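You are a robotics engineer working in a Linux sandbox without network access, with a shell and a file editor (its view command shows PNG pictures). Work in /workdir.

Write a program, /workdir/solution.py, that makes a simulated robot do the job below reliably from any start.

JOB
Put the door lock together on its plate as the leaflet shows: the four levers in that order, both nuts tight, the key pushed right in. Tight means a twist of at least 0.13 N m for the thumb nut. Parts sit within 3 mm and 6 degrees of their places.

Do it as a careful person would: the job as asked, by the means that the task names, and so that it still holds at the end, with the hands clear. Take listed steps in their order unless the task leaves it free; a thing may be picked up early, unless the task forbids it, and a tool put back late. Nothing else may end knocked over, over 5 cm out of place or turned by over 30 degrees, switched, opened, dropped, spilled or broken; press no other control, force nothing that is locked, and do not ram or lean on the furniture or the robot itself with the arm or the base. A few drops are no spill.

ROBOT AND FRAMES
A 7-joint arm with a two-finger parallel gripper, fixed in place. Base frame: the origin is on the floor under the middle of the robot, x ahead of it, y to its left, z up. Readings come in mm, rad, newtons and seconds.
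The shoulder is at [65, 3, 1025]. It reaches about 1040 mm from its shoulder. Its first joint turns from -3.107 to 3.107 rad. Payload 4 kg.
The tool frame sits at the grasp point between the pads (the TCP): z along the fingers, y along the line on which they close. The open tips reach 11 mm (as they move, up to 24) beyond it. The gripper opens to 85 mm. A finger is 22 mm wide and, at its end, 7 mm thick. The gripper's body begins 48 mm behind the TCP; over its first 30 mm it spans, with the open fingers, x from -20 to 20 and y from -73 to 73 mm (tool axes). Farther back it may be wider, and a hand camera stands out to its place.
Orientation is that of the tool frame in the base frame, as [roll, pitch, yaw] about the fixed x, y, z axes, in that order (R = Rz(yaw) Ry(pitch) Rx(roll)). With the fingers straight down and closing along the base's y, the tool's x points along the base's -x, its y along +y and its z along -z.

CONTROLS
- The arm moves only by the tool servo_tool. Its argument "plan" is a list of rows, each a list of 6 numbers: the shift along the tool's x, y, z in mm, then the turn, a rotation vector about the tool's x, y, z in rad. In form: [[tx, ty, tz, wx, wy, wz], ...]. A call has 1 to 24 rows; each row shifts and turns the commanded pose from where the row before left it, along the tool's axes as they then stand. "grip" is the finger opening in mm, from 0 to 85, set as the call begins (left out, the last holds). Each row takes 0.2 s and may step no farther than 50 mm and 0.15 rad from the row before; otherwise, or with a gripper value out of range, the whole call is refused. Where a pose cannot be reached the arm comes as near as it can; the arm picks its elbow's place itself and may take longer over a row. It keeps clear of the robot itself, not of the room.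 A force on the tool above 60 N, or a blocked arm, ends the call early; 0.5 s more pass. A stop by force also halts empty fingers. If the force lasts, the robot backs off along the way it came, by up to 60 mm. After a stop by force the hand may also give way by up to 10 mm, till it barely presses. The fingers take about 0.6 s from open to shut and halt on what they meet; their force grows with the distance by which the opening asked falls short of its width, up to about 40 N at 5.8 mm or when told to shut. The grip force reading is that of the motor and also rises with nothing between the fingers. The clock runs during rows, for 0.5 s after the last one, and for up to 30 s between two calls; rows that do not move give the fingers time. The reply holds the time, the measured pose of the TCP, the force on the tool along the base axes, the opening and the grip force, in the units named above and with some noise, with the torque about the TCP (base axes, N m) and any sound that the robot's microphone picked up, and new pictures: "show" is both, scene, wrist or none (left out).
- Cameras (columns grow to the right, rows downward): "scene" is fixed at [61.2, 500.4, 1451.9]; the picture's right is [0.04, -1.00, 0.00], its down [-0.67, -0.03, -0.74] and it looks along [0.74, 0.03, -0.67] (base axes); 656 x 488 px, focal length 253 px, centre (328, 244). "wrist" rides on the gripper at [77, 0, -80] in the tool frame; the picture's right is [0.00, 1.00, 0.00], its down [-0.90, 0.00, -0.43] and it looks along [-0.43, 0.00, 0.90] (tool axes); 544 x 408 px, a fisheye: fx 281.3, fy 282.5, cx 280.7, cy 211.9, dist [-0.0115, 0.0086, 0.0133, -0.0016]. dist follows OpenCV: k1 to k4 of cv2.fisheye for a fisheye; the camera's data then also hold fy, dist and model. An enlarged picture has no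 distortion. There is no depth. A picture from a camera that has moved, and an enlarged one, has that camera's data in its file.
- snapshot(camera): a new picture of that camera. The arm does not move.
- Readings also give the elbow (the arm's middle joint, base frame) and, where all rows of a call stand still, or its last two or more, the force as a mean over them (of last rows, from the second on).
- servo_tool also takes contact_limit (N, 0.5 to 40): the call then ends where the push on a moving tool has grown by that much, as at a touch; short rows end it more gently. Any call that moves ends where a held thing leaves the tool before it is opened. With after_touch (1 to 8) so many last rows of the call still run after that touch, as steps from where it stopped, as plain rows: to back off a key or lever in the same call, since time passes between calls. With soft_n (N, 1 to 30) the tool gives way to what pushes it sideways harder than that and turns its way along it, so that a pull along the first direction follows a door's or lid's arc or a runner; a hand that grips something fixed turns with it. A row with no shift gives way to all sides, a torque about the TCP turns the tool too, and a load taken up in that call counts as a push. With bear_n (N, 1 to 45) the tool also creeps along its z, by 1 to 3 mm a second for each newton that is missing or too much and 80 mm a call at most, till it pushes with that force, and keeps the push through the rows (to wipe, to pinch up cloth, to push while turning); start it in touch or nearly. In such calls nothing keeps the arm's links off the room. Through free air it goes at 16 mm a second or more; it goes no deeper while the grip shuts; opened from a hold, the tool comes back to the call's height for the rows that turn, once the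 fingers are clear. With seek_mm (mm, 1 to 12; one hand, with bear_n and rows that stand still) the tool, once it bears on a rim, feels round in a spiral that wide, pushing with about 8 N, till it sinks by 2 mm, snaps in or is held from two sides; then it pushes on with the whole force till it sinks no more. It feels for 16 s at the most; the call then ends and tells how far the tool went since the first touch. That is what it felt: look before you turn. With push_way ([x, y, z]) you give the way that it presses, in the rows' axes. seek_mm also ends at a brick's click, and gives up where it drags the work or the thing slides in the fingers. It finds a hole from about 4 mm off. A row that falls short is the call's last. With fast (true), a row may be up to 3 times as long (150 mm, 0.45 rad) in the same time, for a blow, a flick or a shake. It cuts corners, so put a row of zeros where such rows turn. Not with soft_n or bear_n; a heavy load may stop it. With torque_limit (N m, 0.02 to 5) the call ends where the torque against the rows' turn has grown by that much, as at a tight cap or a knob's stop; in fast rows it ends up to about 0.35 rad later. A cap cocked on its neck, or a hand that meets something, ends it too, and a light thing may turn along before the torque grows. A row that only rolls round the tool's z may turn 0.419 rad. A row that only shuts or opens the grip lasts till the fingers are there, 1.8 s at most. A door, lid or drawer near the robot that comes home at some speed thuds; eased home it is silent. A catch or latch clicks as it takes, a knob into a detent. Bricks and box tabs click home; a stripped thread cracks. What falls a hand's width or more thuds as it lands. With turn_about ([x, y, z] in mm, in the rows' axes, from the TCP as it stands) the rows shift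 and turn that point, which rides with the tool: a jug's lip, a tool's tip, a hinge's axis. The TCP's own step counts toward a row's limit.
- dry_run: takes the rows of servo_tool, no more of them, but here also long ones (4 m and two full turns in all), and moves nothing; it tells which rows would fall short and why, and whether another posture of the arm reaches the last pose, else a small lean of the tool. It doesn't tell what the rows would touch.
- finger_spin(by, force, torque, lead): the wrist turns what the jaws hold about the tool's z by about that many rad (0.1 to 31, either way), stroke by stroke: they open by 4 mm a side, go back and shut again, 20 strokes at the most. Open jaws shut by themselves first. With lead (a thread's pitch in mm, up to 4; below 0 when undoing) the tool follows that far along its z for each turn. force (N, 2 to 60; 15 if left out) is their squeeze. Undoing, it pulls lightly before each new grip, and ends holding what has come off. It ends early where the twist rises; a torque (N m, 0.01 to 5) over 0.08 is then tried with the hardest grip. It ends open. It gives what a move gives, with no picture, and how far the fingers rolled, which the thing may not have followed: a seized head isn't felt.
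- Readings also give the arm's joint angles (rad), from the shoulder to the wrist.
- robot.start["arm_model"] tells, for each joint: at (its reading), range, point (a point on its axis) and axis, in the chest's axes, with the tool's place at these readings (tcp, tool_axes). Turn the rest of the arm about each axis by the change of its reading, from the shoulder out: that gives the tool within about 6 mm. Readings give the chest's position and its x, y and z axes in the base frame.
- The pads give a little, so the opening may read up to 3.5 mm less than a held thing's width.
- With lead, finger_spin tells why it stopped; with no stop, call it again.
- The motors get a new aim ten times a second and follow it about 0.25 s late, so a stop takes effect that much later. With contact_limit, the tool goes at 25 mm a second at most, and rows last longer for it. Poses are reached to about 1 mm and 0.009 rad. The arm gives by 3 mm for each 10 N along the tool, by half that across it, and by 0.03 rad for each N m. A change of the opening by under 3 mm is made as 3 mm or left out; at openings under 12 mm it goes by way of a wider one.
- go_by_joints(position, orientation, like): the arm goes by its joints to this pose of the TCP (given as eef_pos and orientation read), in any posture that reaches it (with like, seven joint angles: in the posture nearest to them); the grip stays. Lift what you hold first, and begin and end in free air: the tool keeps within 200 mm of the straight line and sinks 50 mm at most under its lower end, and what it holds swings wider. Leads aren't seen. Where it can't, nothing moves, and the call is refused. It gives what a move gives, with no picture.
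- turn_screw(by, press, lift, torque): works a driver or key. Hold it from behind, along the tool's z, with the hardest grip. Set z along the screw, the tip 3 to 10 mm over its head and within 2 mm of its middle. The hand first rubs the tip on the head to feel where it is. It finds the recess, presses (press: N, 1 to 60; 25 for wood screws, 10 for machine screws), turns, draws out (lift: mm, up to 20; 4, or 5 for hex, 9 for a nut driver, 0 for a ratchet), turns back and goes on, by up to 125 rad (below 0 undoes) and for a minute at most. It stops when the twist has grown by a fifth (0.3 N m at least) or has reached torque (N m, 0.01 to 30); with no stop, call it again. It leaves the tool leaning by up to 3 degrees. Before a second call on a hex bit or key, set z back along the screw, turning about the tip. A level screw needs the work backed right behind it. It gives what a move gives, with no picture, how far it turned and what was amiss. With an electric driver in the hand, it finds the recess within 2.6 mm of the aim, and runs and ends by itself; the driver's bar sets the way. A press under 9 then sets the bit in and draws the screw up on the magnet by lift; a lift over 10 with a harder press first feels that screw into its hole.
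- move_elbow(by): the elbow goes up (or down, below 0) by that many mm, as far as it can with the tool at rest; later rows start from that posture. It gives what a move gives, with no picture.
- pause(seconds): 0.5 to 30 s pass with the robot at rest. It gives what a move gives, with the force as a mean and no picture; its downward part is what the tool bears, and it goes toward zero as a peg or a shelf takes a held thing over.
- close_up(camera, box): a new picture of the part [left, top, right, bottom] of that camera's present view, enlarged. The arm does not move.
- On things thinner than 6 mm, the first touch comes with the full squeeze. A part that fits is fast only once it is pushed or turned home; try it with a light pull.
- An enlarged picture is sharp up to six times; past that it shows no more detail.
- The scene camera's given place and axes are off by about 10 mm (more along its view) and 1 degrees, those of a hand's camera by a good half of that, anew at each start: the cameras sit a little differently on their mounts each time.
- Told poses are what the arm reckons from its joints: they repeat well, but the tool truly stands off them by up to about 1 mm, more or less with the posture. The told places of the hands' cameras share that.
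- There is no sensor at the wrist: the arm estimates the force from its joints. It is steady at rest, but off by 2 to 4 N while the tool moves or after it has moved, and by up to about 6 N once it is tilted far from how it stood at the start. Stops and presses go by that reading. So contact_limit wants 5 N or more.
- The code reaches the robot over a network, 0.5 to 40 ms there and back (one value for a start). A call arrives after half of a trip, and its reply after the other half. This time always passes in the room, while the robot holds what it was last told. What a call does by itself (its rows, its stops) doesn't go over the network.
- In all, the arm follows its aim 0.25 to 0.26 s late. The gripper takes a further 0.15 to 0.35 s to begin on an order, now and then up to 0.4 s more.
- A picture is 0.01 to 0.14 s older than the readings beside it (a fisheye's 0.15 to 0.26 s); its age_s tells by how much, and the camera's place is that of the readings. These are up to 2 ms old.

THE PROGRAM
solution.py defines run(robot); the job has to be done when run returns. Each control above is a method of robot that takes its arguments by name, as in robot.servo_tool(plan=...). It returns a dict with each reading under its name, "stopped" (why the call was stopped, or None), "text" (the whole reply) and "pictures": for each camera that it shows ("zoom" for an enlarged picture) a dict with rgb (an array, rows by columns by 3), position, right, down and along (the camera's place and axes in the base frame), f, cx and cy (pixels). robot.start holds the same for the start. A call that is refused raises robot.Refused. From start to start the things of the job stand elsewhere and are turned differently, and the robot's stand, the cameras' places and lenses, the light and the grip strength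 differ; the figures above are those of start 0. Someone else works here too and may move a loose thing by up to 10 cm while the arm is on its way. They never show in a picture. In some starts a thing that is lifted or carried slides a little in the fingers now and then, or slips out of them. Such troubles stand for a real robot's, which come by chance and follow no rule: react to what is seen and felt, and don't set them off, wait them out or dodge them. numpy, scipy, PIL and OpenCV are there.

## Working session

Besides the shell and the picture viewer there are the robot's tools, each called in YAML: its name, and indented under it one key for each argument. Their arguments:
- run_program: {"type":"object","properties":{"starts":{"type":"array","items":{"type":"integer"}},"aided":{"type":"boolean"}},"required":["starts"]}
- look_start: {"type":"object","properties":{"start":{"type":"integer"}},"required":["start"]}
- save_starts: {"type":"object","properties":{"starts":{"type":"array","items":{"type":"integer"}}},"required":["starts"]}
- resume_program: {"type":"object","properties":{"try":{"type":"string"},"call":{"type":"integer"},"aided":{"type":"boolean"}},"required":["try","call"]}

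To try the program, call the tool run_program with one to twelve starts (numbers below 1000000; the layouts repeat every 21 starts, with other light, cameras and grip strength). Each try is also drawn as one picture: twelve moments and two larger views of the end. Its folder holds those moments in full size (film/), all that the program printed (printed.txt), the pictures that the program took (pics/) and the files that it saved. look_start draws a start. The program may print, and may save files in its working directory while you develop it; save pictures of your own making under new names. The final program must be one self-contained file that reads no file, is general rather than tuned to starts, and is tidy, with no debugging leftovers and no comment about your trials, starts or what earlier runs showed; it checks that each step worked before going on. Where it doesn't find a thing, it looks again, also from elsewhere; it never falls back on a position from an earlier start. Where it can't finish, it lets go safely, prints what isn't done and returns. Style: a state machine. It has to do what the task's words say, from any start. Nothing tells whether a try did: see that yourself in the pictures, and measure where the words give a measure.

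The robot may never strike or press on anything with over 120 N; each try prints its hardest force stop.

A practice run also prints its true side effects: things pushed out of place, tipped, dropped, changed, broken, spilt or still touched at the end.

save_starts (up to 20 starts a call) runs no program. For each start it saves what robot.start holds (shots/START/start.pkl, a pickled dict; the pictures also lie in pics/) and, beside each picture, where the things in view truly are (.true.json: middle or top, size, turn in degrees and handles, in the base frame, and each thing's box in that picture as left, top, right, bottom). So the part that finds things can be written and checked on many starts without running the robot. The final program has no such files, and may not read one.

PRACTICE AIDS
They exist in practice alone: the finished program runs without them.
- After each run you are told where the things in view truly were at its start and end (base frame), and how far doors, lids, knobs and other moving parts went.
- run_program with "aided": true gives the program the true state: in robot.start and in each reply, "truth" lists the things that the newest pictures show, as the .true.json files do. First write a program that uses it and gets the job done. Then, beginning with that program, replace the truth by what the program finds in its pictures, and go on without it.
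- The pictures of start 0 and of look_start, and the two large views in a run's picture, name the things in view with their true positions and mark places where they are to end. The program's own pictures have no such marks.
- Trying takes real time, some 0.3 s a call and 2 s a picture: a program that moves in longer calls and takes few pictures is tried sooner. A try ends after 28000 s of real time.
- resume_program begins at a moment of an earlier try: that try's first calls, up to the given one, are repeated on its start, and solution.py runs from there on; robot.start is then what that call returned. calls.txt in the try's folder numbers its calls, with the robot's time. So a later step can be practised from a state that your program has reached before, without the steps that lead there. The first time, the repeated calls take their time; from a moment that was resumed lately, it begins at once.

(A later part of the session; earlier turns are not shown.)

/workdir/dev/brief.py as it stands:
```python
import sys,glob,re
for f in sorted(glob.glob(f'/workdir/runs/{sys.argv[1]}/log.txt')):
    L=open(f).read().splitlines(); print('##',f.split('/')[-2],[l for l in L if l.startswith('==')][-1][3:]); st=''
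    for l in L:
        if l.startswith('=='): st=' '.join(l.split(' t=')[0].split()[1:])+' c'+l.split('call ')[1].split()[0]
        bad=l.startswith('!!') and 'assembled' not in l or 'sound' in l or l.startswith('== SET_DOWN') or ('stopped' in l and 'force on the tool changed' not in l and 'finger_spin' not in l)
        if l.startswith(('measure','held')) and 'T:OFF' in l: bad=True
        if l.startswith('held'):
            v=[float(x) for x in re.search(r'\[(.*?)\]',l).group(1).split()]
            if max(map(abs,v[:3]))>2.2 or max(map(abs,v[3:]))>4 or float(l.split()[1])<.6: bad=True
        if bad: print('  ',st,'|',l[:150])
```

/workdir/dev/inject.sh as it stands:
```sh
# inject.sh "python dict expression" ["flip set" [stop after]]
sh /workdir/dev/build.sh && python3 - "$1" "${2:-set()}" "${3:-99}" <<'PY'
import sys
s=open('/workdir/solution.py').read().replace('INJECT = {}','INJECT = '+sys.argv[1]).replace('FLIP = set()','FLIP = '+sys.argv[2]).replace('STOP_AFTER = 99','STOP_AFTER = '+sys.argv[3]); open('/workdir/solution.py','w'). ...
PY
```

```bash
cd /workdir && cat src/g_job.py
```

```text
# ------------------------------------------------------------------------------------------- the job

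PATIENCE = 16
FAIR_GRASP = 7
NUDGES = ((0, 0), (0, 0), (0.6, 0), (-0.6, 0), (0, 0.6), (0, -0.6))
NUT_TORQUES = (0.2, 0.2, 0.18, 0.16, 0.15, 0.15)


class State(enum.Enum):
    FIND_PLATE = enum.auto()
    CALIBRATE = enum.auto()
    SURVEY = enum.auto()
    HUNT = enum.auto()
    LOCATE = enum.auto()
    DRAG = enum.auto()
    PICK = enum.auto()
    SET_DOWN = enum.auto()
    ALIGN = enum.auto()
    INSERT = enum.auto()
    TIGHTEN = enum.auto()
    PRESS = enum.auto()
    RELEASE = enum.auto()
    CHECK = enum.auto()
    RECOVER = enum.auto()
    FINISH = enum.auto()
    DONE = enum.auto()


class Job:
    """The state machine; each state is a method that returns the next state."""

    def __init__(self, robot):
        self.robot, self.arm = robot, Arm(robot)
        self.bench = Bench(self.arm)
        self.part = self.plan = self.width = self.seat = self.lift = self.plate = None
        self.doubted, self.traces, self.secured, self.undone = np.zeros(3), [], False, []
        self.visits = collections.Counter()

    def run(self, state=State.FIND_PLATE):
        while state is not State.DONE:
            self.visits[state] += 1
            if self.visits[state] > PATIENCE:
                state = State.FINISH
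            note('STATE', state.name, self)
            try:
                state = getattr(self, state.name.lower())()
            except (Trouble, self.robot.Refused) as trouble:
                print(f'{state.name.lower()}: {trouble}')
                state = State.RECOVER

    @property
    def step(self):
        return STEPS[len(self.bench.built)]

    # The plate and the camera

    def find_plate(self):
        arm = self.arm
        first = arm.bearing(arm.pose[:3, 3])
        if arm.contorted():
            arm.unwind()
        for bearing in (0, 45, -45, 90, -90):
            arm.raise_elbow()
            arm.rest()
            goal = arm.lookout(first + bearing)
            arm.follow(line(arm.pose, goal, 30, arm.turn_to(goal)))
            for _, pose in plate_candidates(arm.snapshot(), 763):
                if pose[:3, 1] @ (pose[:3, 3] - arm.shoulder) < 0:
                    pose = pose @ turn('z', 180)
                pose = pose @ shift(x=6)
                picture = arm.close_up(PLATE.boxes.at(pose).grown(30).corners())
                match, pose = best_of(picture.search(PLATE, [pose @ turn('z', a) for a in np.arange(-6, 7, 1.5)], 18))
                if match > 0.55:
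                    self.bench.settle_on(pose)
                    return State.CALIBRATE
        raise Trouble('the plate is not to be seen')

    def calibrate(self):
        """Finds the plate's pose and the camera's mount together, from views all round."""
        arm, bench = self.arm, self.bench
        pictures, x, share, rough = [], np.zeros(12), 0.0, bench.lock
        prior = np.r_[10, 10, 8, 0.004, 0.004, 0.05, 4, 4, 8, 0.01, 0.01, 0.01]
        for yaw, front, side, distance in ((90, 5, 0, 250), (110, 28, 0, 210), (180, 5, 15, 200), (180, 5, -25, 190),
                                           (0, 5, 25, 190), (0, 5, -15, 200)):
            for outward in (0, 8, 16, 24):
                pose = bench.lock @ turn('x', front + outward) @ turn('y', side) @ turn('z', yaw) @ DOWN
                pose = pose @ shift(*(distance * unit(np.array([0.2, 0, -1])) - arm.mount[:3, 3]))
                if arm.at_ease(pose) and bench.clearance(pose, bench.body(), bench.obstacles()) > 15:
                    break
            else:
                continue
            bench.travel(pose)
            pictures.append(arm.close_up(PLATE.boxes.at(bench.lock).corners()))
            if len(pictures) == 1:
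                rough = best_of(pictures[0].search(PLATE, [rough @ turn('z', a) for a in np.arange(-6, 7, 1.5)], 30))[1]
            x, share = fit_edges(PLATE, pictures, lambda x: ([rough @ twist(x[:6])] * len(pictures), arm.told_mount @ twist(x[6:])),
                                 prior, (7, 5, 4, 3, 2, 1.5, 1, 0.6, 0.5), start=x)
            arm.mount = arm.told_mount @ twist(x[6:])
            lock = rough @ twist(x[:6])
            bench.settle_on(shift(*lock[:3, 3]) @ turn('z', heading(lock)))
        note('calibrated', len(pictures), share, bench.lock[:3, 3], x[6:9], np.degrees(x[3:5]))
        if len(pictures) < 3 or share < 0.55:
            raise Trouble('the pictures of the plate do not agree')
        return State.SURVEY

    # Finding and taking a part

    def survey(self):
        bench = self.bench
        for x in (290, 170, 50, -70, -185):
            pose = bench.viewpoint(carry(bench.lock, np.array([x, -50, BENCH])), (-0.05, 0.05), 300, (0, 180, 30, 150, 90))
            if pose is not None:
                bench.travel(pose)
                if x == 290 and bench.wanted(KEY) > len(bench.things(KEY)):
                    bench.examine(KEY, [bench.lock @ shift(*KEY_BLOCK)])
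                bench.scan()
        return State.LOCATE

    def hunt(self):
        """Looks for a part that fell or is missing: in its seat, where it was taken from, and then all over the bench."""
        bench, kind, seat = self.bench, self.step.kind, self.bench.lock @ self.step.seat
        last = np.r_[carry((self.traces or [seat])[-1], kind.middle)[:2], bench.level]
        for pose in [seat] + self.traces[-2:-1]:
            if np.linalg.norm((carry(pose, kind.middle) - last)[:2]) < 40 and bench.confirm(kind, pose):
                return State.LOCATE
        places = [carry(bench.lock, np.array([x, y, BENCH])) for x in range(-180, 301, 120) for y in (-130, 45)]
        places.sort(key=lambda place: np.linalg.norm(place - last))
        for sight, place in itertools.product(((0.05, 0.05), (0.3, 0.35), (-0.3, 0.35)), [last] + places):
            pose = bench.viewpoint(place, sight, 280)
            if pose is not None:
                bench.travel(pose)
                bench.search(kind, last)
                if not bench.missing(kind):
                    break
        return State.LOCATE if bench.things(kind) else State.FINISH

    def locate(self):
        bench, kind = self.bench, self.step.kind
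        if not bench.things(kind):
            print(f'locate: the {kind.name} is not to be seen')
            return State.HUNT if self.visits[State.SURVEY] else State.SURVEY
        seat = (bench.lock @ self.step.seat)[:3, 3]
        part = self.part = min(bench.things(kind), key=lambda thing: np.linalg.norm(thing.middle - seat))
        part.fallen |= self.visits[State.HUNT] > 0
        place = np.r_[part.middle[:2], part.boxes.corners()[:, 2].min()]
        found = bench.measure(part, [] if kind is KEY else kind.guesses(place, heading(part.pose)))
        self.traces.append(part.pose)
        if found and self.is_done(part):
            return self.next_step(part)
        if not found:
            print(f'locate: the {kind.name} is no longer in its place')
        bench.scan()
        if part not in bench.loose:
            return State.HUNT if part.fallen else State.LOCATE
        cost, *self.plan = self.choose_grasp(part)
        level = abs(part.boxes.corners()[:, 2].max() - bench.level - kind.size[2]) < 0.5
        awkward = cost == np.inf or cost > FAIR_GRASP and (level or not part.fallen)
        drag = self.choose_drag(part, cost) if awkward and kind.is_flat and self.visits[State.DRAG] < 5 else None
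        if not drag and cost == np.inf:
            raise Trouble(f'the {kind.name} cannot be reached')
        self.plan = drag or self.plan
        note('plan', cost, bool(drag))
        return State.DRAG if drag else State.PICK

    def room_at(self, tool, width, obstacles):
        """The cost and the opening with which the hand can come to this pose and close, or None."""
        if any(self.arm.joints_for(tool @ shift(z=-back)) is None for back in (0, 55)):
            return None
        room = None
        for cost, play, margin, behind in ((12, 2.5, 0.8, 0.5), (3, 2.5, 0.8, 3), (1, 4, 2, 3), (0, 6, 3, 3)):
            opening = min(85, max(width + 2 * play, 14))
            hand = padded_hand(opening, width, margin, behind=behind)
            if any(hand.at(tool @ shift(z=-back)).gap(obstacles, 1) <= 0 for back in (0, 25, 55)):
                break
            room = cost + 3 * (not self.arm.at_ease(tool)), opening
        return room

    def seating(self, held, width, seats=None, margin=0.8):
        """How a part held like this can go in: (cost, seat in the lock's frame, height to let go at), or None."""
        bench, step = self.bench, self.step
        if angle_between(held[:3, 2], -UP) > (6 if step.kind is NUT else 60):
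            return None
        hand, obstacles = open_hand(width, margin, margin), bench.obstacles(self.part)
        yaws = [90 + yaw - swivel(inverse(held)) for yaw in EVERY_WAY] if step.kind.is_round else [0]
        for lift, seat in itertools.product(np.arange(*step.lifts, 0.7), seats or [step.seat @ turn('z', yaw) for yaw in yaws]):
            tools = [bench.lock @ raised(seat, height) @ inverse(held) for height in (lift, step.hover)]
            if all(bench.clearance(tool, hand, obstacles) > 0 for tool in tools):
                return lift / 5, seat, lift
        return None

    def sequel(self, part, grasp):
        """The cost of what follows a grasp: the part goes straight in, or has to be put down once, or twice."""
        kind, held, detour = part.kind, inverse(grasp.pose), 8 + 8 * part.fallen + 6 * self.visits[State.SET_DOWN]
        seating = self.seating(held, grasp.width)
        if seating:
            return seating[0]
        return detour + min((cost for cost, _, _ in kind.releases(held, grasp.width, *kind.rests[0])), default=2 * detour)

    def choose_grasp(self, part):
        """The best grasp, with its cost and its opening."""
        obstacles, best = self.bench.obstacles(part), (np.inf, None, None)
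        for grasp in part.kind.grasps:
            tool = part.pose @ grasp.pose
            lean = np.degrees(np.arccos(np.clip(-tool[2, 2], -1, 1)))
            room = lean < 62 and grasp.cost + lean / 30 < best[0] and self.room_at(tool, grasp.width, obstacles)
            if room and grasp.cost + lean / 30 + room[0] < best[0]:
                cost = grasp.cost + lean / 30 + room[0] + self.sequel(part, grasp)
                best = min(best, (cost, grasp, room[1]), key=lambda item: item[0])
        return best

    def pressing(self, point, obstacles):
        """Tool poses that set a corner of the shut fingertips on a point, the most upright first."""
        poses = []
        for side, lean, yaw in itertools.product((0, -45, 45, -90, 90), (12, -12, 20, 25, 30, 35, 40), (-90, 90)):
            pose = turn('z', heading(self.bench.lock) + side) @ turn('x', lean) @ turn('z', yaw) @ DOWN
            corners = carry(pose, np.array([[side, 0, finger_reach(0)] for side in (-11, 11)]))
            poses.append(shift(*(point - corners[corners[:, 2].argmin()])) @ pose)
        return [pose for pose in poses if all(self.bench.clearance(raised(pose, height), SHUT_HAND, obstacles) > 0 for height in (0, 25))]

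    def slides(self, pose, point, supports):
        """The ways on which the part, pressed at this point, can slide over its floor, each with how awkward it and its end are."""
        lock, obstacles, floor = self.bench.lock, self.bench.obstacles(self.part), supports.floors(point[None])[0]
        walls, limits = obstacles.part(obstacles.tops > floor + 1), np.array(BENCH_TOP) + (30, 0)
        least = min(self.part.kind.shape.boxes.at(pose).gap(walls), 2)
        seen, queue, worthwhile = set(), [(0.0, ((0, 0),))] * int(least > -1), 10.0
        while queue and queue[0][0] < worthwhile:
            effort, cells = heapq.heappop(queue)
            if cells[-1] in seen:
                continue
            seen.add(cells[-1])
            way, (x, y) = np.array(cells) @ lock[:3, :2].T, cells[-1]
            moved = Thing(self.part.kind, shift(*way[-1]) @ pose)
            place, room = carry(inverse(lock), moved.middle)[:2], moved.boxes.gap(walls, 15)
            if room >= least and abs(supports.floors(point + way[-1:])[0] - floor) < 1:
                score = effort + (max(place[1] - 15, 0) + 15 - room) / 5 + 50 * (place - np.clip(place, *limits.T)).any()
                worthwhile = min(worthwhile, score + 2)
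                yield score, way
                for dx, dy in itertools.product((-6, 0, 6), repeat=2):
                    heapq.heappush(queue, (effort + np.hypot(dx, dy) * (2 - room / 15) / 100, cells + ((x + dx, y + dy),)))

    def choose_drag(self, part, cost):
        """How to slide a part to where it is easier to take: the tool's pose on it and the shifts on the way, or None."""
        bench, obstacles, face, pose = self.bench, self.bench.obstacles(part), part.boxes.part([0]), part.pose
        half, normal = face.halves[0, 2], pose[:3, 2] * np.sign(pose[2, 2])
        supports = bench.fixed.grown((-2.5, 6, 0))
        points = face.centres + (np.mgrid[-1:1:41j, -1:1:11j, :1].reshape(3, -1).T * (face.halves - 2.5)) @ face.axes[0].T
        floors = supports.floors(points)
        floor = floors[points[:, 2] - half - floors < 5].max(initial=0)
        uphill = -normal * (1, 1, 0)
        aim = part.middle + (60 * uphill if angle_between(normal, UP) > 15 else -5 * bench.lock[:3, 1])
        point = min(points[abs(floors - floor) < 1], key=lambda point: np.linalg.norm(point - aim), default=aim)
        flat = shift(*point[:2], floor + half) @ swing(normal, UP) @ shift(*-point) @ pose
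        tools = self.pressing(np.r_[point[:2], floor + 2 * half], obstacles)
        slides = list(self.slides(flat, point, supports))
        best, tried = (min(cost, 60) - 1, None), []
        for score, way in sorted(slides, key=lambda slide: slide[0]):
            if score - slides[0][0] > min(best[0], 0.5) or len(tried) == 12:
                break
            if np.linalg.norm(way[-1]) >= 18 and all(np.linalg.norm(way[-1] - end) > 20 for end in tried):
                tried.append(way[-1])
                tool = next((tool for tool in tools if all(bench.clearance(shift(*move) @ tool, SHUT_HAND, obstacles) > 0 for move in way)), None)
                if tool is not None:
                    part.pose = shift(*way[-1]) @ flat
                    best = min(best, (min(self.choose_grasp(part)[0], 60) + score - slides[0][0], (tool, way)), key=lambda item: item[0])
        part.pose = pose
        return best[1]

    def still_there(self):
        """A last look at the part from close by; a poor one is overruled once the part was found in the same place again."""
        share, pose = self.bench.look_at(self.part)
        middle = self.part.middle
        if share > GOOD_FIT and np.linalg.norm(carry(pose, self.part.kind.middle) - middle) < 2.5:
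            self.part.pose = pose
        elif np.linalg.norm(middle - self.doubted) > 2:
            print(f'the {self.part.kind.name} seems to have moved')
< truncated lines 276-291 >
...   stopped = arm.follow(line(arm.pose, tool, 1.5) + [shift(*move) @ tool for move in way[1:]], contact_limit=30)
        note('dragged', stopped, arm.reply['contact_force'])
        self.part.pose = shift(*((arm.pose - tool)[:3, 3] * (1, 1, 0))) @ self.part.pose
        arm.move(raised(arm.pose, 25), 4)
        return State.LOCATE

    def pick(self):
        """Takes the part; fingertips that have no room to spare below go right down onto what it lies on."""
        arm, bench, part, (grasp, opening) = self.arm, self.bench, self.part, self.plan
        note('grasp', bench.show(bench.lock @ grasp.pose), grasp.width, opening)
        arm.grip(opening)
        bench.travel(part.pose @ grasp.pose @ shift(z=-55))
        arm.move(part.pose @ grasp.pose @ shift(z=-30), 8)
        if not self.still_there():
            return State.LOCATE
        goal = part.pose @ grasp.pose
        if arm.move(goal, 4, contact_limit=12) and np.linalg.norm(arm.pose[:3, 3] - goal[:3, 3]) > 2:
            raise Trouble('the fingers met something')
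        arm.settle(goal)
        if fingers(opening, grasp.width).at(raised(goal, -1.5)).gap(bench.obstacles(part)) < 0:
            arm.move(raised(arm.pose, -1.3), 1)
        note('at grasp', untwist(inverse(goal) @ arm.pose), arm.reply['contact_force'])
        arm.grip(grasp.width - 9 if grasp.width > 22 else 0)
        note('gripped', arm.opening, arm.reply['grip_force'], arm.reply['contact_force'])
        self.width = grasp.width
        bench.loose.remove(part)
        bench.carried, bench.mirages, self.secured = Thing(part.kind, inverse(arm.pose) @ part.pose), [], False
        self.check_grip()
        spin = heading(part.pose) - heading(bench.lock)
        self.plate, self.seat = bench.lock, self.step.seat @ turn('z', spin * part.kind.is_round)
        across, up = self.misfit(0)
        if part.kind is NUT and across < 2.5 and -2 < up < 8 and angle_between(arm.pose[:3, 2], -UP) < 6:
            return State.TIGHTEN
        if part.kind is KEY and bench.in_keyhole(part.pose) and self.seating(bench.carried.pose, self.width):
            arm.move(self.tool_for(max((inverse(bench.lock @ self.seat) @ part.pose)[2, 3], 0) + 1), 1, contact_limit=15)
            return State.PRESS
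        lift = next((height for height in (12, 20, 28, 36) if part.boxes.at(shift(z=height)).gap(bench.obstacles()) > 3), 44)
        stopped = arm.move(raised(arm.pose, lift), 4, contact_limit=25)
        self.check_grip()
        if stopped:
            raise Trouble(f'the {part.kind.name} does not come up')
        return State.ALIGN

    def holding(self):
        return self.bench.carried is not None and max(self.width - 4.5, 1.5) < self.arm.opening < self.width + 2.5

    def check_grip(self):
        if not self.holding():
            raise Trouble(f'the {self.step.kind.name} is not in the fingers')

    def free_spots(self, kind, rest, lean):
        """Places to put a part down on, the nearest first; for a lever the rack comes before the bare bench."""
        bench, obstacles, margin = self.bench, self.bench.obstacles(), 12 + lean / 12
        room = kind.shape.boxes.at(kind.laid(rest, 0.5 * UP))
        room = sum((room.at(shift(x, y)) for x, y in circle(0, 0, margin)[::3]), room)
        racks = [shift(-180, y, BENCH + 8) for y in range(-110, 40, 10) if kind in LEVERS and lean <= 45]
        places = [shift(x, y, BENCH) for x in range(-120, 300, 20) for y in range(-180, 40, 20)]
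        for spots, yaws in ((racks, (0, 180)), (places, range(0, 360, 45))):
            spots.sort(key=lambda spot: np.linalg.norm((bench.lock @ spot - self.arm.pose)[:3, 3]))
            poses = (bench.lock @ spot @ turn('z', yaw) for spot in spots for yaw in yaws)
            yield from (pose for pose in poses if room.at(pose).gap(obstacles, 1) > 0)

    def choose_spot(self):
        """Where and how to put the held part down so that it is easiest to take again: the tool's pose and the part."""
        bench, carried = self.bench, self.bench.carried
        kind, hand, obstacles = carried.kind, open_hand(self.width, 2, 0.5), bench.obstacles()
        for rest, limit in kind.rests:
            for _, lean, tool in sorted(kind.releases(carried.pose, self.width, rest, limit), key=lambda item: item[0]):
                spots = (spot for spot in self.free_spots(kind, rest, lean)
                         if all(bench.clearance(raised(spot @ tool, height), hand, obstacles) > 0 for height in (0, 20)))
                options, fallen = [], lean > 15 or rest is not UPRIGHT
                for spot in itertools.islice(spots, 12):
                    part = Thing(kind, spot @ kind.laid(rest, np.zeros(3)), fallen=fallen)
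                    options.append((-self.choose_grasp(part)[0], spot @ tool, part))
                    if options[-1][0] > -FAIR_GRASP:
                        break
                if options:
                    note('spot', bench.show(best_of(options)[2].pose), lean, bench.show(best_of(options)[1]), [round(o[0], 1) for o in options])
                    return best_of(options)[1:]
        raise Trouble(f'there is no room to put the {kind.name} down')

    def set_down(self):
        """Puts the part down where it can be taken again in a better way."""
        made_out = self.measure_held()
        tool, part = self.choose_spot()
        self.bench.travel(raised(tool, 20))
        self.arm.move(tool, 2, contact_limit=6)
        self.let_go()
        self.traces.append(part.pose)
        if part.fallen or not made_out:
            return State.HUNT
        self.bench.loose.append(part)
        return State.LOCATE

    def let_go(self):
        self.arm.grip(slack(self.width))
        self.bench.carried = None
        self.arm.move(self.arm.pose @ shift(z=-45), 6)

    # Putting a part in

    def measure_held(self):
        """Finds the part's pose in the fingers, where it may have slid; says whether it could be made out."""
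        arm, carried = self.arm, self.bench.carried
        arm.rest()
        self.check_grip()
        picture = arm.close_up(carried.boxes.at(arm.pose).grown(12).corners())
        pinch = arm.pose @ shift(z=finger_reach(self.width) - 4)
        rolls = (0,) if carried.kind is not KEY else (0, 7, -7, 14, -14) if self.width > 20 else (0, 180)
        share, seen = best_of(fit_held(carried.kind.shape, picture, arm.pose @ carried.pose @ turn('z', roll), pinch, self.bench.blockers())
                              for roll in rolls)
        note('held', share, untwist(inverse(pinch) @ seen @ inverse(arm.pose @ carried.pose) @ pinch) * (1, 1, 1, 57, 57, 57), truth(carried.kind, seen))
        keep('held', carried.kind, [picture], seen)
        made_out = share > GOOD_FIT + 0.25 * carried.kind.is_round
        if made_out:
            carried.pose = inverse(arm.pose) @ seen
        return made_out

    def measure_lock(self):
        """The lock's pose as it shows from here, since the told pose of the tool is a little off in each posture.

        The cover has some play, so the key is aimed by the cover and all else by the plate.
        """
        arm, bench = self.arm, self.bench
        shape = COVER.shape if self.step.kind is KEY else PLATE
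        picture = arm.close_up(PLATE.boxes.part(slice(1, None)).at(bench.lock).corners())
        others = [thing.boxes for thing in bench.built if thing.kind.shape is not shape]
        blockers = sum(others, bench.carried.boxes.at(arm.pose)).grown(1)
        pose, share = fit_pose(shape, [picture], bench.lock, (1, 1, 0.3, 0.05, 0.05, 0.2), (1.5, 1, 0.6, 0.5), blockers)
        note('plate', share, untwist(inverse(bench.lock) @ pose) * (1, 1, 1, 57, 57, 57))
        keep('plate', COVER if self.step.kind is KEY else None, [picture], pose)
        return pose if share > 0.5 else bench.lock

    def tool_for(self, height):
        """The tool's pose that holds the part this high over its seat."""
        return self.plate @ raised(self.seat, height) @ inverse(self.bench.carried.pose)

    def misfit(self, height):
        """How far the held part is from where it should be at this height over its seat: across and up."""
        return self.step.kind.misfit(self.arm.pose @ self.bench.carried.pose, self.plate @ raised(self.seat, height))

    def align(self):
        arm, bench = self.arm, self.bench
        self.plate = bench.lock
        for attempt in range(4):
            held = bench.carried.pose
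            seating = attempt and self.seating(held, self.width, [self.seat], 0.5) or self.seating(held, self.width)
            if seating is None:
                return State.SET_DOWN
            _, self.seat, self.lift = seating
            error = untwist(inverse(arm.pose) @ self.tool_for(self.step.hover))
            if attempt and np.linalg.norm(error[:3]) < 3 and np.linalg.norm(error[3:]) < 0.04:
                return State.INSERT
            bench.travel(self.tool_for(self.step.hover))
            if not self.measure_held():
                raise Trouble(f'the {self.step.kind.name} cannot be made out in the fingers')
            self.plate = self.measure_lock()
        raise Trouble(f'the {self.step.name} does not come to rest in the fingers')

    def insert(self):
        arm, step = self.arm, self.step
        self.plate = self.plate @ shift(*NUDGES[(self.visits[State.INSERT] - 1) % len(NUDGES)])
        arm.settle(self.tool_for(step.hover))
        goal = self.tool_for(self.lift)
        stopped = arm.move(goal, 2, contact_limit=7)
        if step.kind is not KEY:
            self.measure_held()
        across, up = self.misfit(self.lift)
        note('inserted', stopped, self.lift, untwist(inverse(goal) @ arm.pose)[:3], arm.reply['contact_force'], 'misfit', across, up)
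        if across > 3 or up > {NUT: 4.5, KEY: 12}.get(step.kind, 3.5):
            raise Trouble(f'the {step.name} does not go in')
        return {NUT: State.TIGHTEN, KEY: State.PRESS}.get(step.kind, State.RELEASE)

    def spin(self, angle, force, torque):
        """Turns the nut on; gives the reason if the turning stopped."""
        reply = self.arm.note(self.robot.finger_spin(by=angle, force=force, torque=torque, lead=1.0))
        note('spin', angle, torque, reply['eef_pos'], reply['joint angles'][6], reply['fingers rolled'], reply['strokes'])
        return reply['stopped'] or ''

    def tighten(self):
        """Runs the nut down its stud, then takes it afresh and proves the twist."""
        grasp = self.tool_for(0)
        self.bench.carried = None
        any(self.spin(31, 15, 0.17) for _ in range(4))
        self.arm.settle(grasp)
        self.secured = any('rose to the torque' in self.spin(2, 30, torque) for torque in NUT_TORQUES)
        return State.RELEASE

    def press(self):
        """Pushes the key down until it bears on the plate, and takes the load off it again."""
        arm = self.arm
        bears = arm.move(self.tool_for(-6), 1, contact_limit=8)
        arm.rest()
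        self.check_grip()
        up = self.misfit(0)[1]
        note('press', bears, up, arm.reply['contact_force'])
        if up > 2.5:
            raise Trouble('the key does not go right in')
        arm.move(self.tool_for(up + 0.5), 1)
        self.secured = True
        note('unloaded', untwist(inverse(self.tool_for(0)) @ arm.pose) * (1, 1, 1, 57, 57, 57), arm.reply['contact_force'])
        return State.RELEASE

    def release(self):
        self.let_go()
        return State.CHECK

    def check(self):
        """Looks from two sides whether the part sits in its place."""
        seat = self.bench.lock @ self.step.seat
        part = self.bench.confirm(self.step.kind, seat)
        if part and self.is_done(part):
            return self.next_step(part)
        print(f'check: the {self.step.name} does not sit right')
        self.traces = [seat]
        if part is None:
            return State.HUNT
        part.fallen = True
        return State.LOCATE

    def is_done(self, part):
        """Whether the part sits in its place and is secured there; a nut is left alone after three tries at that."""
        kind, seat = part.kind, self.bench.lock @ self.step.seat
        if kind is KEY:
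            bow = (inverse(seat @ BOW) @ part.pose @ BOW)[:3, 3]
            note('bow', bow, heading(part.pose) - heading(seat), self.secured)
            return self.secured and np.hypot(*bow[:2]) < 5.5 and abs(bow[2]) < 2.5 and abs(wrap(heading(part.pose) - heading(seat))) < 6
        across, up = kind.misfit(part.pose, seat)
        note('check', self.step.name, across, up, self.secured)
        return across < 2.8 and abs(up) < 2 and (kind is not NUT or self.secured or self.visits[State.TIGHTEN] >= 3)

    def next_step(self, part):
        bench, step = self.bench, self.step
        self.undone += [f'the twist of the {step.name}'] * (step.kind is NUT and not self.secured)
        bench.loose.remove(part)
        bench.built.append(Thing(step.kind, bench.lock @ step.seat, np.inf))
        bench.mirages, self.traces, self.secured = [], [], False
        self.visits.clear()
        return State.LOCATE if len(bench.built) < len(STEPS) else State.FINISH

    def recover(self):
        """Backs off after a trouble; a part that is no longer held is looked for again."""
        arm, bench = self.arm, self.bench
        if self.visits[State.CALIBRATE] and not self.visits[State.SURVEY] or bench.lock is None:
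            return State.FIND_PLATE
        arm.rest()
        if self.holding():
            height = (inverse(bench.lock @ self.step.seat) @ arm.pose @ bench.carried.pose)[2, 3]
            arm.move(raised(arm.pose, np.clip(self.step.hover - height, 0, 40)), 4, contact_limit=20)
            return State.ALIGN if self.visits[State.RECOVER] % 3 or self.step.kind is KEY else State.SET_DOWN
        if bench.carried:
            self.traces.append(arm.pose @ bench.carried.pose)
            arm.grip(slack(arm.opening) if arm.opening > 1.5 else 0)
        if self.part:
            self.part.fallen = True
        bench.carried = None
        arm.move(arm.pose @ shift(z=-45), 6)
        return State.HUNT if bench.missing(self.step.kind) else State.LOCATE

    def finish(self):
        """Puts down what is still held, takes the hand clear and tells what is left undone."""
        arm, bench = self.arm, self.bench
        with contextlib.suppress(Trouble, self.robot.Refused):
            if self.holding():
                self.set_down()
        with contextlib.suppress(Trouble, self.robot.Refused):
            if self.holding():
                arm.move(raised(arm.pose, bench.level - arm.pose[2, 3]), 4, contact_limit=6)
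                self.let_go()
            if bench.lock is not None:
                bench.travel(arm.lookout(arm.bearing(bench.lock[:3, 3])))
        undone = self.undone + [step.name for step in STEPS[len(bench.built):]]
        print('Not done: ' + ', '.join(undone) if undone else 'The lock is assembled.')
        return State.DONE


def run(robot):
    Job(robot).run()
```

```bash
cd /workdir && sh dev/inject.sh "{}" "{'bolt','brass lever','copper lever'}" 4 && sed -n 274,294p src/g_job.py && cat src/d_parts.py
```

```text
        elif np.linalg.norm(middle - self.doubted) > 2:
            print(f'the {self.part.kind.name} seems to have moved')
            self.doubted = middle
            return False
        return True

    def drag(self):
        """Presses the shut fingertips on the part and slides it along."""
        arm, bench, (tool, way) = self.arm, self.bench, self.plan
        note('drag', bench.show(tool), bench.lock[:3, :3].T @ way[-1], len(way))
        arm.grip(0)
        bench.travel(raised(tool, 25))
        if not self.still_there():
            return State.LOCATE
        lead, tool = shift(*-3 * unit(way[1])), raised(tool, -3)
        if arm.move(lead @ raised(tool, 6), 3, contact_limit=12):
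            raise Trouble('the fingers met something')
        stopped = arm.follow(line(arm.pose, tool, 1.5) + [shift(*move) @ tool for move in way[1:]], contact_limit=30)
        note('dragged', stopped, arm.reply['contact_force'])
        self.part.pose = shift(*((arm.pose - tool)[:3, 3] * (1, 1, 0))) @ self.part.pose
        arm.move(raised(arm.pose, 25), 4)
# ----------------------------------------------------------------------------------------- the parts

Grasp = collections.namedtuple('Grasp', 'cost pose width')
Step = collections.namedtuple('Step', 'name kind seat hover lifts')
TILTS = (0, 10, -10, 20, -20, 30, -30, 40, -40, 45, -45, 48, -48, 52, -52, 57, -57)
EVERY_WAY, ALL_ROUND = (sorted(range(-180, 180, step), key=abs) for step in (15, 5))
UPRIGHT, LYING, FLIPPED = np.eye(4), turn('y', 90), turn('y', 180)


def facing(x, y, z, yaws, roll=0):
    """Frames at a point of a part whose y axes are lines that the fingers may close along."""
    return [shift(x, y, z) @ turn('x', roll) @ turn('z', yaw) for yaw in yaws]


def pinches(cost, frames, width, face, lowest, tilts=TILTS, offsets=(0,), quarters=(0, 2)):
    """Grasps whose pads close on the origin of a frame, in the part's frame; the more they cover, the less they cost.

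    face holds half the length and half the height of what the part offers to a pad, quarters the sides of that
    face that may be uppermost, and lowest the heights over its lower edge that the fingertips may reach down to.
    """
    across, back = np.meshgrid(np.arange(-10.75, 11, 0.5), np.arange(0.25, 36, 0.5))
    pad = np.c_[across.ravel(), np.zeros(across.size), finger_reach(width) - back.ravel()]
    sure = (np.abs(across.ravel()) < 10) & (back.ravel() > 0.5)
    grasps = []
    for quarter, tilt in itertools.product(quarters, tilts):
        x, _, z = carry(turn('y', tilt) @ DOWN, pad).T
        length, height = face[::(-1) ** quarter]
        for (rank, low), offset in itertools.product(enumerate(lowest), offsets):
            rise = low + 0.3 - height - z.min()
            level = np.abs(z + rise) < height
            aside = offset - x[level].sum() / max(level.sum(), 1)
            area = (level & sure & (np.abs(x + aside) < length)).sum() / 4
            pose = turn('y', 90 * quarter) @ shift(aside, 0, rise) @ turn('y', tilt) @ DOWN
            grasps += [Grasp(cost + abs(tilt) / 10 + rank / 2 + abs(offset) / 6 + 50 / area, frame @ pose, width)
                       for frame in frames if area > 1.2]
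    return grasps


class Kind:
    """A sort of part: how it looks, how it may lie and how it may be taken.

    tint is its colour against the bench's, within spread, and outline its rough shape from above.  rests holds
    the turns in which it may be put down, the best first, each with the lean from which it falls back into it.
    twin leads to the pose that is easiest to mistake for its own, and leans holds the turns in which it lies
    about as long as it has not fallen.
    """

    def __init__(self, name, shape, tint, spread, outline, grasps, rests, twin, leans=(UPRIGHT,), is_round=False):
        self.name, self.shape, self.tint, self.spread, self.outline = name, shape, np.array(tint), spread, outline
        self.grasps = sorted(grasps, key=lambda grasp: grasp.cost)
        self.rests, self.twin, self.leans, self.is_round = rests, twin, leans, is_round
        self.corners = shape.boxes.corners()
        self.middle, self.size = (self.corners.min(0) + self.corners.max(0)) / 2, np.ptp(self.corners, axis=0)
        self.is_flat = self.size[0] > 2 * self.size[2]

    def mismatch(self, tints):
        return np.linalg.norm((tints - self.tint) / self.spread, axis=-1)

    def misfit(self, pose, ideal):
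        """How far the part's extremities are from where they should be: across and up."""
        points = np.array([[0, 0, 0], 2 * self.middle]) if self.is_round else self.corners
        miss = carry(pose, points) - carry(ideal, points)
        return np.linalg.norm(miss[:, :2], axis=1).max(), max(miss[:, 2], key=abs)

    def laid(self, rotation, place):
        """The pose in which the part, turned like this, has its lowest point level with the place and its middle over it."""
        pose = shift(*(place - carry(rotation, self.middle))) @ rotation
        return raised(pose, place[2] - carry(pose, self.corners)[:, 2].min())

    def guesses(self, place, yaw):
        """Poses in which the part may lie on this place, pointing about this way."""
        yaws = [yaw] if self.is_round else yaw + np.add.outer((0, 180), (0, -5, 5, -10, 10)).ravel()
        return [self.laid(turn('z', angle) @ lean, place) for lean in self.leans for angle in yaws]

    def tumbles(self, place, like=None):
        """Poses in which the part may have come to lie on this place after a fall, or those that point like this one."""
        pitches = (0, 15, -15, 30, -30) + (() if self.is_flat else (50, -50)) + (70, -70, 90, -90) * self.is_round
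        rolls = (0,) if self.is_round else sorted((0, 15, -15, 180, *range(30, 180, 30), *range(-30, -180, -30)), key=abs)
        turns = [turn('z', yaw) @ turn('y', pitch) @ turn('x', roll) @ (UPRIGHT if self.is_flat else LYING)
                 for pitch in pitches for roll in rolls
                 for yaw in np.arange(0, 360, 360 / np.ceil(0.65 * max(*self.size, 30) * np.cos(np.radians(pitch))))]
        length = 0 if self.is_flat else 2
        return [self.laid(rotation, place) for rotation in turns if like is None or abs(rotation[:3, length] @ like[:3, length]) > 0.82]

    def squared(self, pose, way):
        """A round part's pose, spun about its axis so that its y axis points this way."""
        x, y, _ = way @ pose[:3, :3]
        return pose @ turn('z', np.degrees(np.arctan2(-x, y))) if self.is_round and np.hypot(x, y) > 0.1 else pose

    def releases(self, held, width, rest, limit):
        """How a part held like this can be let go over a level top at the origin, to end in this rest: (cost, lean, tool)."""
        held, hand = self.squared(held, np.array([0, 1, 0])), open_hand(width, 2, 0.5).corners()
        righting, resting = untwist(swing((rest @ inverse(held))[:3, 2], -UP)), self.laid(rest, np.zeros(3))
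        for lean in np.unique(np.minimum(np.linspace(0, limit, 11), np.degrees(np.linalg.norm(righting)))):
            pose = self.laid(twist(unit(righting) * np.radians(lean)) @ rest, np.zeros(3))
            foot = self.corners[carry(pose, self.corners)[:, 2].argmin()]
            tool = shift(*(carry(resting, foot) - carry(pose, foot))[:2]) @ pose @ inverse(held)
            lift, slant = max(0.5, 0.2 - carry(tool, hand)[:, 2].min()), angle_between(tool[:3, 2], -UP)
            if lift < 12 and slant < 88:
                yield (lean / 20) ** 2 + lift / 2 + slant / 15, lean, raised(tool, lift)


class Thing:
    """A part and where it is."""

    def __init__(self, kind, pose, share=1.0, fallen=False):
        self.kind, self.pose, self.share, self.fallen = kind, pose, share, fallen

    @property
    def boxes(self):
        return self.kind.shape.boxes.at(self.pose)

    @property
    def middle(self):
        return carry(self.pose, self.kind.middle)


def lever(name, belly, gate, tint, spread):
    grasps = pinches(3, facing(27.5, 0, 1.5, (90, -90)), 75, (4, 1.5), (-4, -2.8, -1.7, -0.6, -0.1), range(-55, 56, 5),
                     (0, 2, -2, 4, -4), range(4))
    for cost, place in ((0, 34), (1, 29), (1, 39), (2, 24), (2, 44), (3, 8), (4, 3), (3, 59), (4, 62)):
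        bulge = belly * (20 < place < 48)
        grasps += pinches(cost, facing(place, -bulge / 2, 1.5, (0, 180)), 21 + bulge, (8, 1.5), (-2, -1.2, -0.5, -0.1, 0.3))
    for place in (30, 15, 45, 0, 58):
        grasps += pinches(3, facing(place, 0, 1.5, (0, 180), 90), 3, (8, 10), (8, 14), quarters=range(4))
    leans = [turn(*lean) for lean in (('x', 0), ('x', 27), ('x', -27), ('y', 10), ('y', -10))]
    return Kind(name, lever_shape(belly, gate), tint, spread, rounded(-37, 37, 11, 3), grasps,
                ((UPRIGHT, 75), (FLIPPED, 45)), shift(z=3) @ DOWN, leans)


def bolt():
    grasps = pinches(2, facing(90, 0, 9, (90, -90)), 36, (10, 4), (0, 2), TILTS[:7], (0, 6, -6), (0, 1, 3))
    for (cost, place, top), (extra, yaw) in itertools.product(((0, 64, 4), (0.5, 72, 13), (1, 84, 13), (1.5, 98, 13), (3, 45, 4)),
                                                              ((0, 180), (1.5, 0))):
        grasps += pinches(cost + extra, facing(place, 0, top / 2, [yaw]), 20.8, (10, top / 2), (0.7, -0.5) if top == 4 else (1.5, 4))
    for place, top in ((90, 13), (55, 4), (25, 4)):
        grasps += pinches(3, facing(place, 0, top / 2, (0, 180), 90), top, (10, 10), (6, 12))
    return Kind('bolt', bolt_shape(), (-0.14, 0.34, 0.25), (0.15, 0.16, 0.8), rounded(-60, 60, 10.5, 1), grasps,
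                ((UPRIGHT, 75), (FLIPPED, 30)), shift(z=13) @ DOWN)


def cover():
    grasps = [grasp for x in (0, 15, -15, 30, -30)
              for grasp in pinches(abs(x) / 12, facing(x, 0, 12.5, (0, 180)), 58, (20, 12.5), (6, 13))]
    grasps += pinches(3, facing(0, 0, 12.5, (0, 180), 90), 25, (40, 29), (40,))
    return Kind('cover', cover_shape(), (-0.72, 0.1, -0.65), (0.25, 0.25, 0.7), rounded(-57, 57, 29, 3), grasps,
                ((UPRIGHT, 60), (FLIPPED, 30)), turn('z', 180))


def sleeve():
    grasps = pinches(0, facing(0, 0, 11, ALL_ROUND), 14, (3, 11), (7, 3, 12), offsets=(0, 7, -7, 13, -13), quarters=[0])
    grasps += pinches(0, facing(0, 0, 11, EVERY_WAY), 14, (3, 11), (-3, -1.5, 0.5), TILTS[:9], (0, 5, -5), (1, 3))
    grasps += pinches(3, facing(0, 0, 11, (0, 180), 90), 22, (5, 5), (-1, 2), quarters=(1, 3))
    return Kind('sleeve', sleeve_shape(), (0.04, -0.5, -0.1), (0.09, 0.28, 1.2), circle(0, 0, 8), grasps,
                ((UPRIGHT, 8), (LYING, 30), (inverse(LYING), 30)), UPRIGHT, is_round=True)


def nut():
    grasps = pinches(0, facing(0, 0, 6.75, ALL_ROUND), 19, (3, 6.75), (2.5, 5), offsets=(0, 6, -6))
    grasps += pinches(0, facing(0, 0, 6.75, EVERY_WAY), 19, (3, 6.75), (-4.5, -2, 0), quarters=(1, 3))
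    grasps += pinches(3, facing(0, 0, 8, (0, 180), 90), 16, (4, 4), (-3, 0), quarters=(1, 3))
    return Kind('nut', nut_shape(), (0.03, -0.4, 0.15), (0.09, 0.22, 1.0), circle(0, 0, 10), grasps,
                ((UPRIGHT, 22), (LYING, 22), (inverse(LYING), 22)), shift(z=14) @ DOWN, is_round=True)


def key():
    grasps = pinches(0, facing(0, 0, 55, (0, 180)), 3.4, (10, 12), (3,), TILTS[:7], quarters=range(4))
    grasps += pinches(3, facing(0, 0, 54, (90, -90)), 26, (1.7, 4), (-4, -8), quarters=(0, 2))
    for roll in (0, 7, -7, 14, -14, 20, -20):
        frames = facing(0, 0, 55, (90 + roll, roll - 90))
        grasps += pinches(1 + abs(roll) / 10, frames, 26, (1.7, 4), (-4, -3.2, -2.4, -1.6, -0.9, -0.3), quarters=(1, 3))
    grasps += pinches(15, facing(0, 0, 28, EVERY_WAY), 6.6, (1.5, 6), (-3, -2), TILTS[:5], quarters=(1, 3))
    return Kind('key', key_shape(), (-0.14, 0.34, 0.2), (0.15, 0.2, 0.9), circle(0, 0, 8), grasps,
                ((turn('x', -90), 75), (turn('x', 90), 45)), turn('z', 180))


BOLT, COVER, SLEEVE, NUT, KEY = bolt(), cover(), sleeve(), nut(), key()
LEVERS = (lever('brass lever', 2, 45.1, (0.03, -0.4, 0.05), (0.08, 0.17, 0.7)),
          lever('blued lever', 5, 45.7, (-0.52, 0.85, -0.45), (0.25, 0.3, 0.9)),
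          lever('copper lever', 4, 46.3, (0.48, -0.4, -0.5), (0.17, 0.25, 0.8)),
          lever('black lever', 3, 46.9, (-0.15, 0.35, -1.0), (0.15, 0.2, 0.5)))
KINDS = (BOLT, COVER) + LEVERS + (NUT, SLEEVE, KEY)
SIDES = ('left', 'right')
STEPS = ([Step('bolt', BOLT, shift(*PINS[0][:2]), 27, (0.5, 7))]
         + [Step(kind.name, kind, shift(*PINS[0][:2], height), 27 - height, (1, 16.5 - height))
            for height, kind in zip((4, 7, 10, 13), LEVERS)]
         + [Step(side + ' sleeve', SLEEVE, shift(*stud), 41, (1, 8)) for side, stud in zip(SIDES, STUDS)]
         + [Step('cover', COVER, shift(), 41, (0.3, 3))]
         + [Step(side + ' nut', NUT, shift(*stud, 25), 16, (3, 4)) for side, stud in zip(SIDES, STUDS)]
         + [Step('key', KEY, shift(*BUSH, 1.5), 31, (2, 3))])
```

run_program:
  starts: [1,9]
  aided: true

```text
start 1: the program ran to its end; ended at 1487 s after 651 calls; force stops 0; side effects: none; picture: runs/046_start1/film.png
truly, at the start (base frame, mm): lock bolt middle [284.0, 483.0, 746.0], turned 137.0 degrees; brass lever middle [363.0, 607.0, 749.0], turned -39.0 degrees; blued lever middle [291.0, 532.0, 749.0], turned -45.0 degrees; copper lever middle [461.0, 636.0, 747.0], turned -70.0 degrees; black lever middle [328.0, 571.0, 749.0], turned -37.0 degrees; spacer sleeve middle [643.0, 138.0, 751.0], turned -48.0 degrees; spacer sleeve middle [526.0, 331.0, 751.0], turned -134.0 degrees; lock cover middle [648.0, 353.0, 752.0], turned -19.0 degrees; door key middle [628.0, 239.0, 775.0], turned -45.0 degrees; thumb nut middle [482.0, 348.0, 748.0], turned -18.0 degrees; thumb nut middle [578.0, 278.0, 748.0], turned -97.0 degrees; leaflet middle [638.0, 623.0, 995.0], turned -45.0 degrees; green drawer middle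 [733.0, 179.0, 784.0], turned -45.0 degrees; teal drawer middle [811.0, 257.0, 784.0], turned -45.0 degrees
truly, at the end (base frame, mm): lock bolt middle [521.0, 487.0, 769.0], turned -45.0 degrees; brass lever middle [505.0, 500.0, 768.0], turned -45.0 degrees; blued lever middle [505.0, 500.0, 771.0], turned -45.0 degrees; copper lever middle [505.0, 500.0, 774.0], turned -45.0 degrees; black lever middle [328.0, 571.0, 749.0], turned -37.0 degrees; spacer sleeve middle [643.0, 138.0, 751.0], turned -48.0 degrees; spacer sleeve middle [526.0, 331.0, 751.0], turned -134.0 degrees; lock cover middle [648.0, 353.0, 752.0], turned -19.0 degrees; door key middle [628.0, 239.0, 775.0], turned -45.0 degrees; thumb nut middle [482.0, 348.0, 748.0], turned -18.0 degrees; thumb nut middle [578.0, 278.0, 748.0], turned -97.0 degrees
pick: the brass lever is not in the fingers
Not done: black lever, left sleeve, right sleeve, cover, left nut, right nut, key

start 9: the program ran to its end; ended at 1305 s after 591 calls; force stops 0; side effects: none; picture: runs/046_start9/film.png
truly, at the start (base frame, mm): lock bolt middle [260.0, 529.0, 746.0], turned -4.0 degrees; brass lever middle [301.0, 680.0, 749.0], turned -39.0 degrees; blued lever middle [207.0, 616.0, 749.0], turned -49.0 degrees; copper lever middle [367.0, 743.0, 749.0], turned -59.0 degrees; black lever middle [264.0, 646.0, 749.0], turned -45.0 degrees; spacer sleeve middle [484.0, 629.0, 751.0], turned -120.0 degrees; spacer sleeve middle [660.0, 370.0, 751.0], turned -134.0 degrees; lock cover middle [592.0, 427.0, 752.0], turned -103.0 degrees; door key middle [557.0, 309.0, 775.0], turned -45.0 degrees; thumb nut middle [442.0, 378.0, 748.0], turned -27.0 degrees; thumb nut middle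 [462.0, 312.0, 748.0], turned -95.0 degrees; green drawer middle [663.0, 250.0, 784.0], turned -45.0 degrees
truly, at the end (base frame, mm): lock bolt middle [450.0, 558.0, 769.0], turned -45.0 degrees; brass lever middle [435.0, 571.0, 768.0], turned -45.0 degrees; blued lever middle [434.0, 570.0, 771.0], turned -45.0 degrees; copper lever middle [435.0, 570.0, 774.0], turned -45.0 degrees; black lever middle [264.0, 646.0, 749.0], turned -45.0 degrees; spacer sleeve middle [484.0, 629.0, 751.0], turned -120.0 degrees; spacer sleeve middle [660.0, 370.0, 751.0], turned -134.0 degrees; lock cover middle [592.0, 427.0, 752.0], turned -103.0 degrees; door key middle [557.0, 309.0, 775.0], turned -45.0 degrees; thumb nut middle [442.0, 378.0, 748.0], turned -27.0 degrees; thumb nut middle [462.0, 312.0, 748.0], turned -95.0 degrees
align: the arm was stopped on its way
Not done: black lever, left sleeve, right sleeve, cover, left nut, right nut, key
```

```bash
cd /workdir && python3 dev/brief.py '046_*' | cut -c1-220 | head -120; grep -n -B12 -A6 "stopped on its way" runs/046_start9/log.txt | cut -c1-220
```

```text
## 046_start1 FINISH black lever t=1476 call 647 cpu 300
   SET_DOWN bolt c88 | == SET_DOWN bolt t=145 call 88 cpu 26
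   SET_DOWN bolt c88 | held 0.96 [ 0.11 -0.17 -0.95  0.18  0.09 -0.11] T:OFF d=[ 2.4 -2.3  0.3] tilt=0/0 yaw+0
   HUNT bolt c97 | measure bolt 0.03 [-110.2 -181.5  -27.1    2.    -1.5 -179.4] 2 True T:OFF d=[-40.2  50.8  -0.8] tilt=2/174 yaw-63
   SET_DOWN bolt c132 | == SET_DOWN bolt t=268 call 132 cpu 71
   HUNT bolt c139 | measure bolt 0.07 [ -65.6 -149.   -22.6  178.6   -7.2 -115.9] 2 True T:OFF d=[ 18.9 -34.7  -6.5] tilt=172/0 yaw-116
   INSERT bolt c174 | held 0.91 [ 0.09  0.15 -0.45 -0.18  0.78 -0.26] T:OFF d=[ 2.7 -2.3  0.5] tilt=0/0 yaw+0
   CHECK bolt c183 | measure bolt 0.88 [-32.7  12.8  -0.2   0.    0.4   0.2] 2 True T:OFF d=[ 2.7 -2.1 -0.5] tilt=0/0 yaw+0
   SET_DOWN brass lever c225 | == SET_DOWN brass lever t=478 call 225 cpu 99
   SET_DOWN brass lever c261 | == SET_DOWN brass lever t=588 call 261 cpu 135
   PICK brass lever c285 | !! pick: the brass lever is not in the fingers
   SET_DOWN brass lever c325 | == SET_DOWN brass lever t=758 call 325 cpu 191
   LOCATE copper lever c479 | measure copper lever 1.09 [-156.6  -22.8  -14.6   -4.1    7.4  -23.8] 2 True T:OFF d=[ 2.7 -1.1 -1. ] tilt=8/8 yaw+0
   SET_DOWN copper lever c510 | == SET_DOWN copper lever t=1137 call 510 cpu 221
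   SET_DOWN copper lever c552 | == SET_DOWN copper lever t=1250 call 552 cpu 250
   SET_DOWN copper lever c589 | == SET_DOWN copper lever t=1357 call 589 cpu 293
   SET_DOWN copper lever c589 | held 1.1 [-0.53  0.29  0.37  0.11  0.14  0.52] T:OFF d=[ 3.3 -3.  -0.4] tilt=179/180 yaw+0
   FINISH black lever c647 | !! Not done: black lever, left sleeve, right sleeve, cover, left nut, right nut, key
## 046_start9 FINISH black lever t=1294 call 587 cpu 222
   SET_DOWN bolt c88 | == SET_DOWN bolt t=150 call 88 cpu 22
   SET_DOWN brass lever c168 | == SET_DOWN brass lever t=327 call 168 cpu 49
   SET_DOWN brass lever c206 | == SET_DOWN brass lever t=436 call 206 cpu 83
   SET_DOWN brass lever c243 | == SET_DOWN brass lever t=530 call 243 cpu 112
   ALIGN brass lever c278 |   stopped: servo_tool stopped in row 5: the held thing left the tool; the commanded pose is now the measured one
   ALIGN brass lever c278 | !! align: the arm was stopped on its way
   HUNT brass lever c283 | measure brass lever 0.24 [ -84.   -93.1  -20.7    1.3    0.4 -140.8] 2 True T:OFF d=[-2.2 23.   2.8] tilt=1/180 yaw+0
   SET_DOWN brass lever c311 | == SET_DOWN brass lever t=669 call 311 cpu 133
   HUNT brass lever c320 | measure brass lever 0.24 [ -77.8 -118.1  -19.  -173.3   -1.  -138. ] 2 True T:OFF d=[ 7.2 -1.7  2.4] tilt=173/0 yaw-3
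   SET_DOWN copper lever c459 | == SET_DOWN copper lever t=978 call 459 cpu 153
   SET_DOWN copper lever c499 | == SET_DOWN copper lever t=1082 call 499 cpu 179
   SET_DOWN copper lever c529 | == SET_DOWN copper lever t=1174 call 529 cpu 215
   FINISH black lever c587 | !! Not done: black lever, left sleeve, right sleeve, cover, left nut, right nut, key
115-== LOCATE brass lever t=554 call 253 cpu 115
116-measure brass lever 0.86 [ -82.2  -81.3  -23.    -0.1   -0.  -136.3] 3 True T:ok d=[ 1.1 -0.1  0.7] tilt=0/0 yaw+0
117-check brass lever 219.06 -27.0 False
118-plan 2.66 False
119-== PICK brass lever t=577 call 265 cpu 119
120-grasp [ 34.   -1.   23.3 180.    0.    0. ] 23 35
121-last look 1.09 [ 0.03  0.31 -0.16  0.   -0.    0.  ]
122-at grasp [ 0.06 -0.07  0.66  0.01 -0.   -0.  ] [-1.1, 1.0, 2.1]
123-gripped 22.9 24.6 [-0.7, 1.7, 3.3]
124-== ALIGN brass lever t=605 call 278 cpu 119
125-  stopped: servo_tool stopped in row 5: the held thing left the tool; the commanded pose is now the measured one
126-  DROP at [-104.1  -98.2   52.9] 12.6
127:!! align: the arm was stopped on its way
128-== RECOVER brass lever t=608 call 280 cpu 119
129-== HUNT brass lever t=615 call 283 cpu 119
130-measure brass lever 0.24 [ -84.   -93.1  -20.7    1.3    0.4 -140.8] 2 True T:OFF d=[-2.2 23.   2.8] tilt=1/180 yaw+0
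131-examine brass lever 3234 0.95 [ -66.9 -106.8  -21.1 -174.9    0.6 -140.8] True T:ok d=[ 0.1 -1.  -0.6] tilt=174/180 yaw+0
132-== LOCATE brass lever t=623 call 290 cpu 123
133-measure brass lever 0.82 [ -66.7 -106.4  -20.2  179.7   -0.3 -141. ] 3 True T:ok d=[ 0.4 -0.6  0.7] tilt=179/180 yaw+0
```

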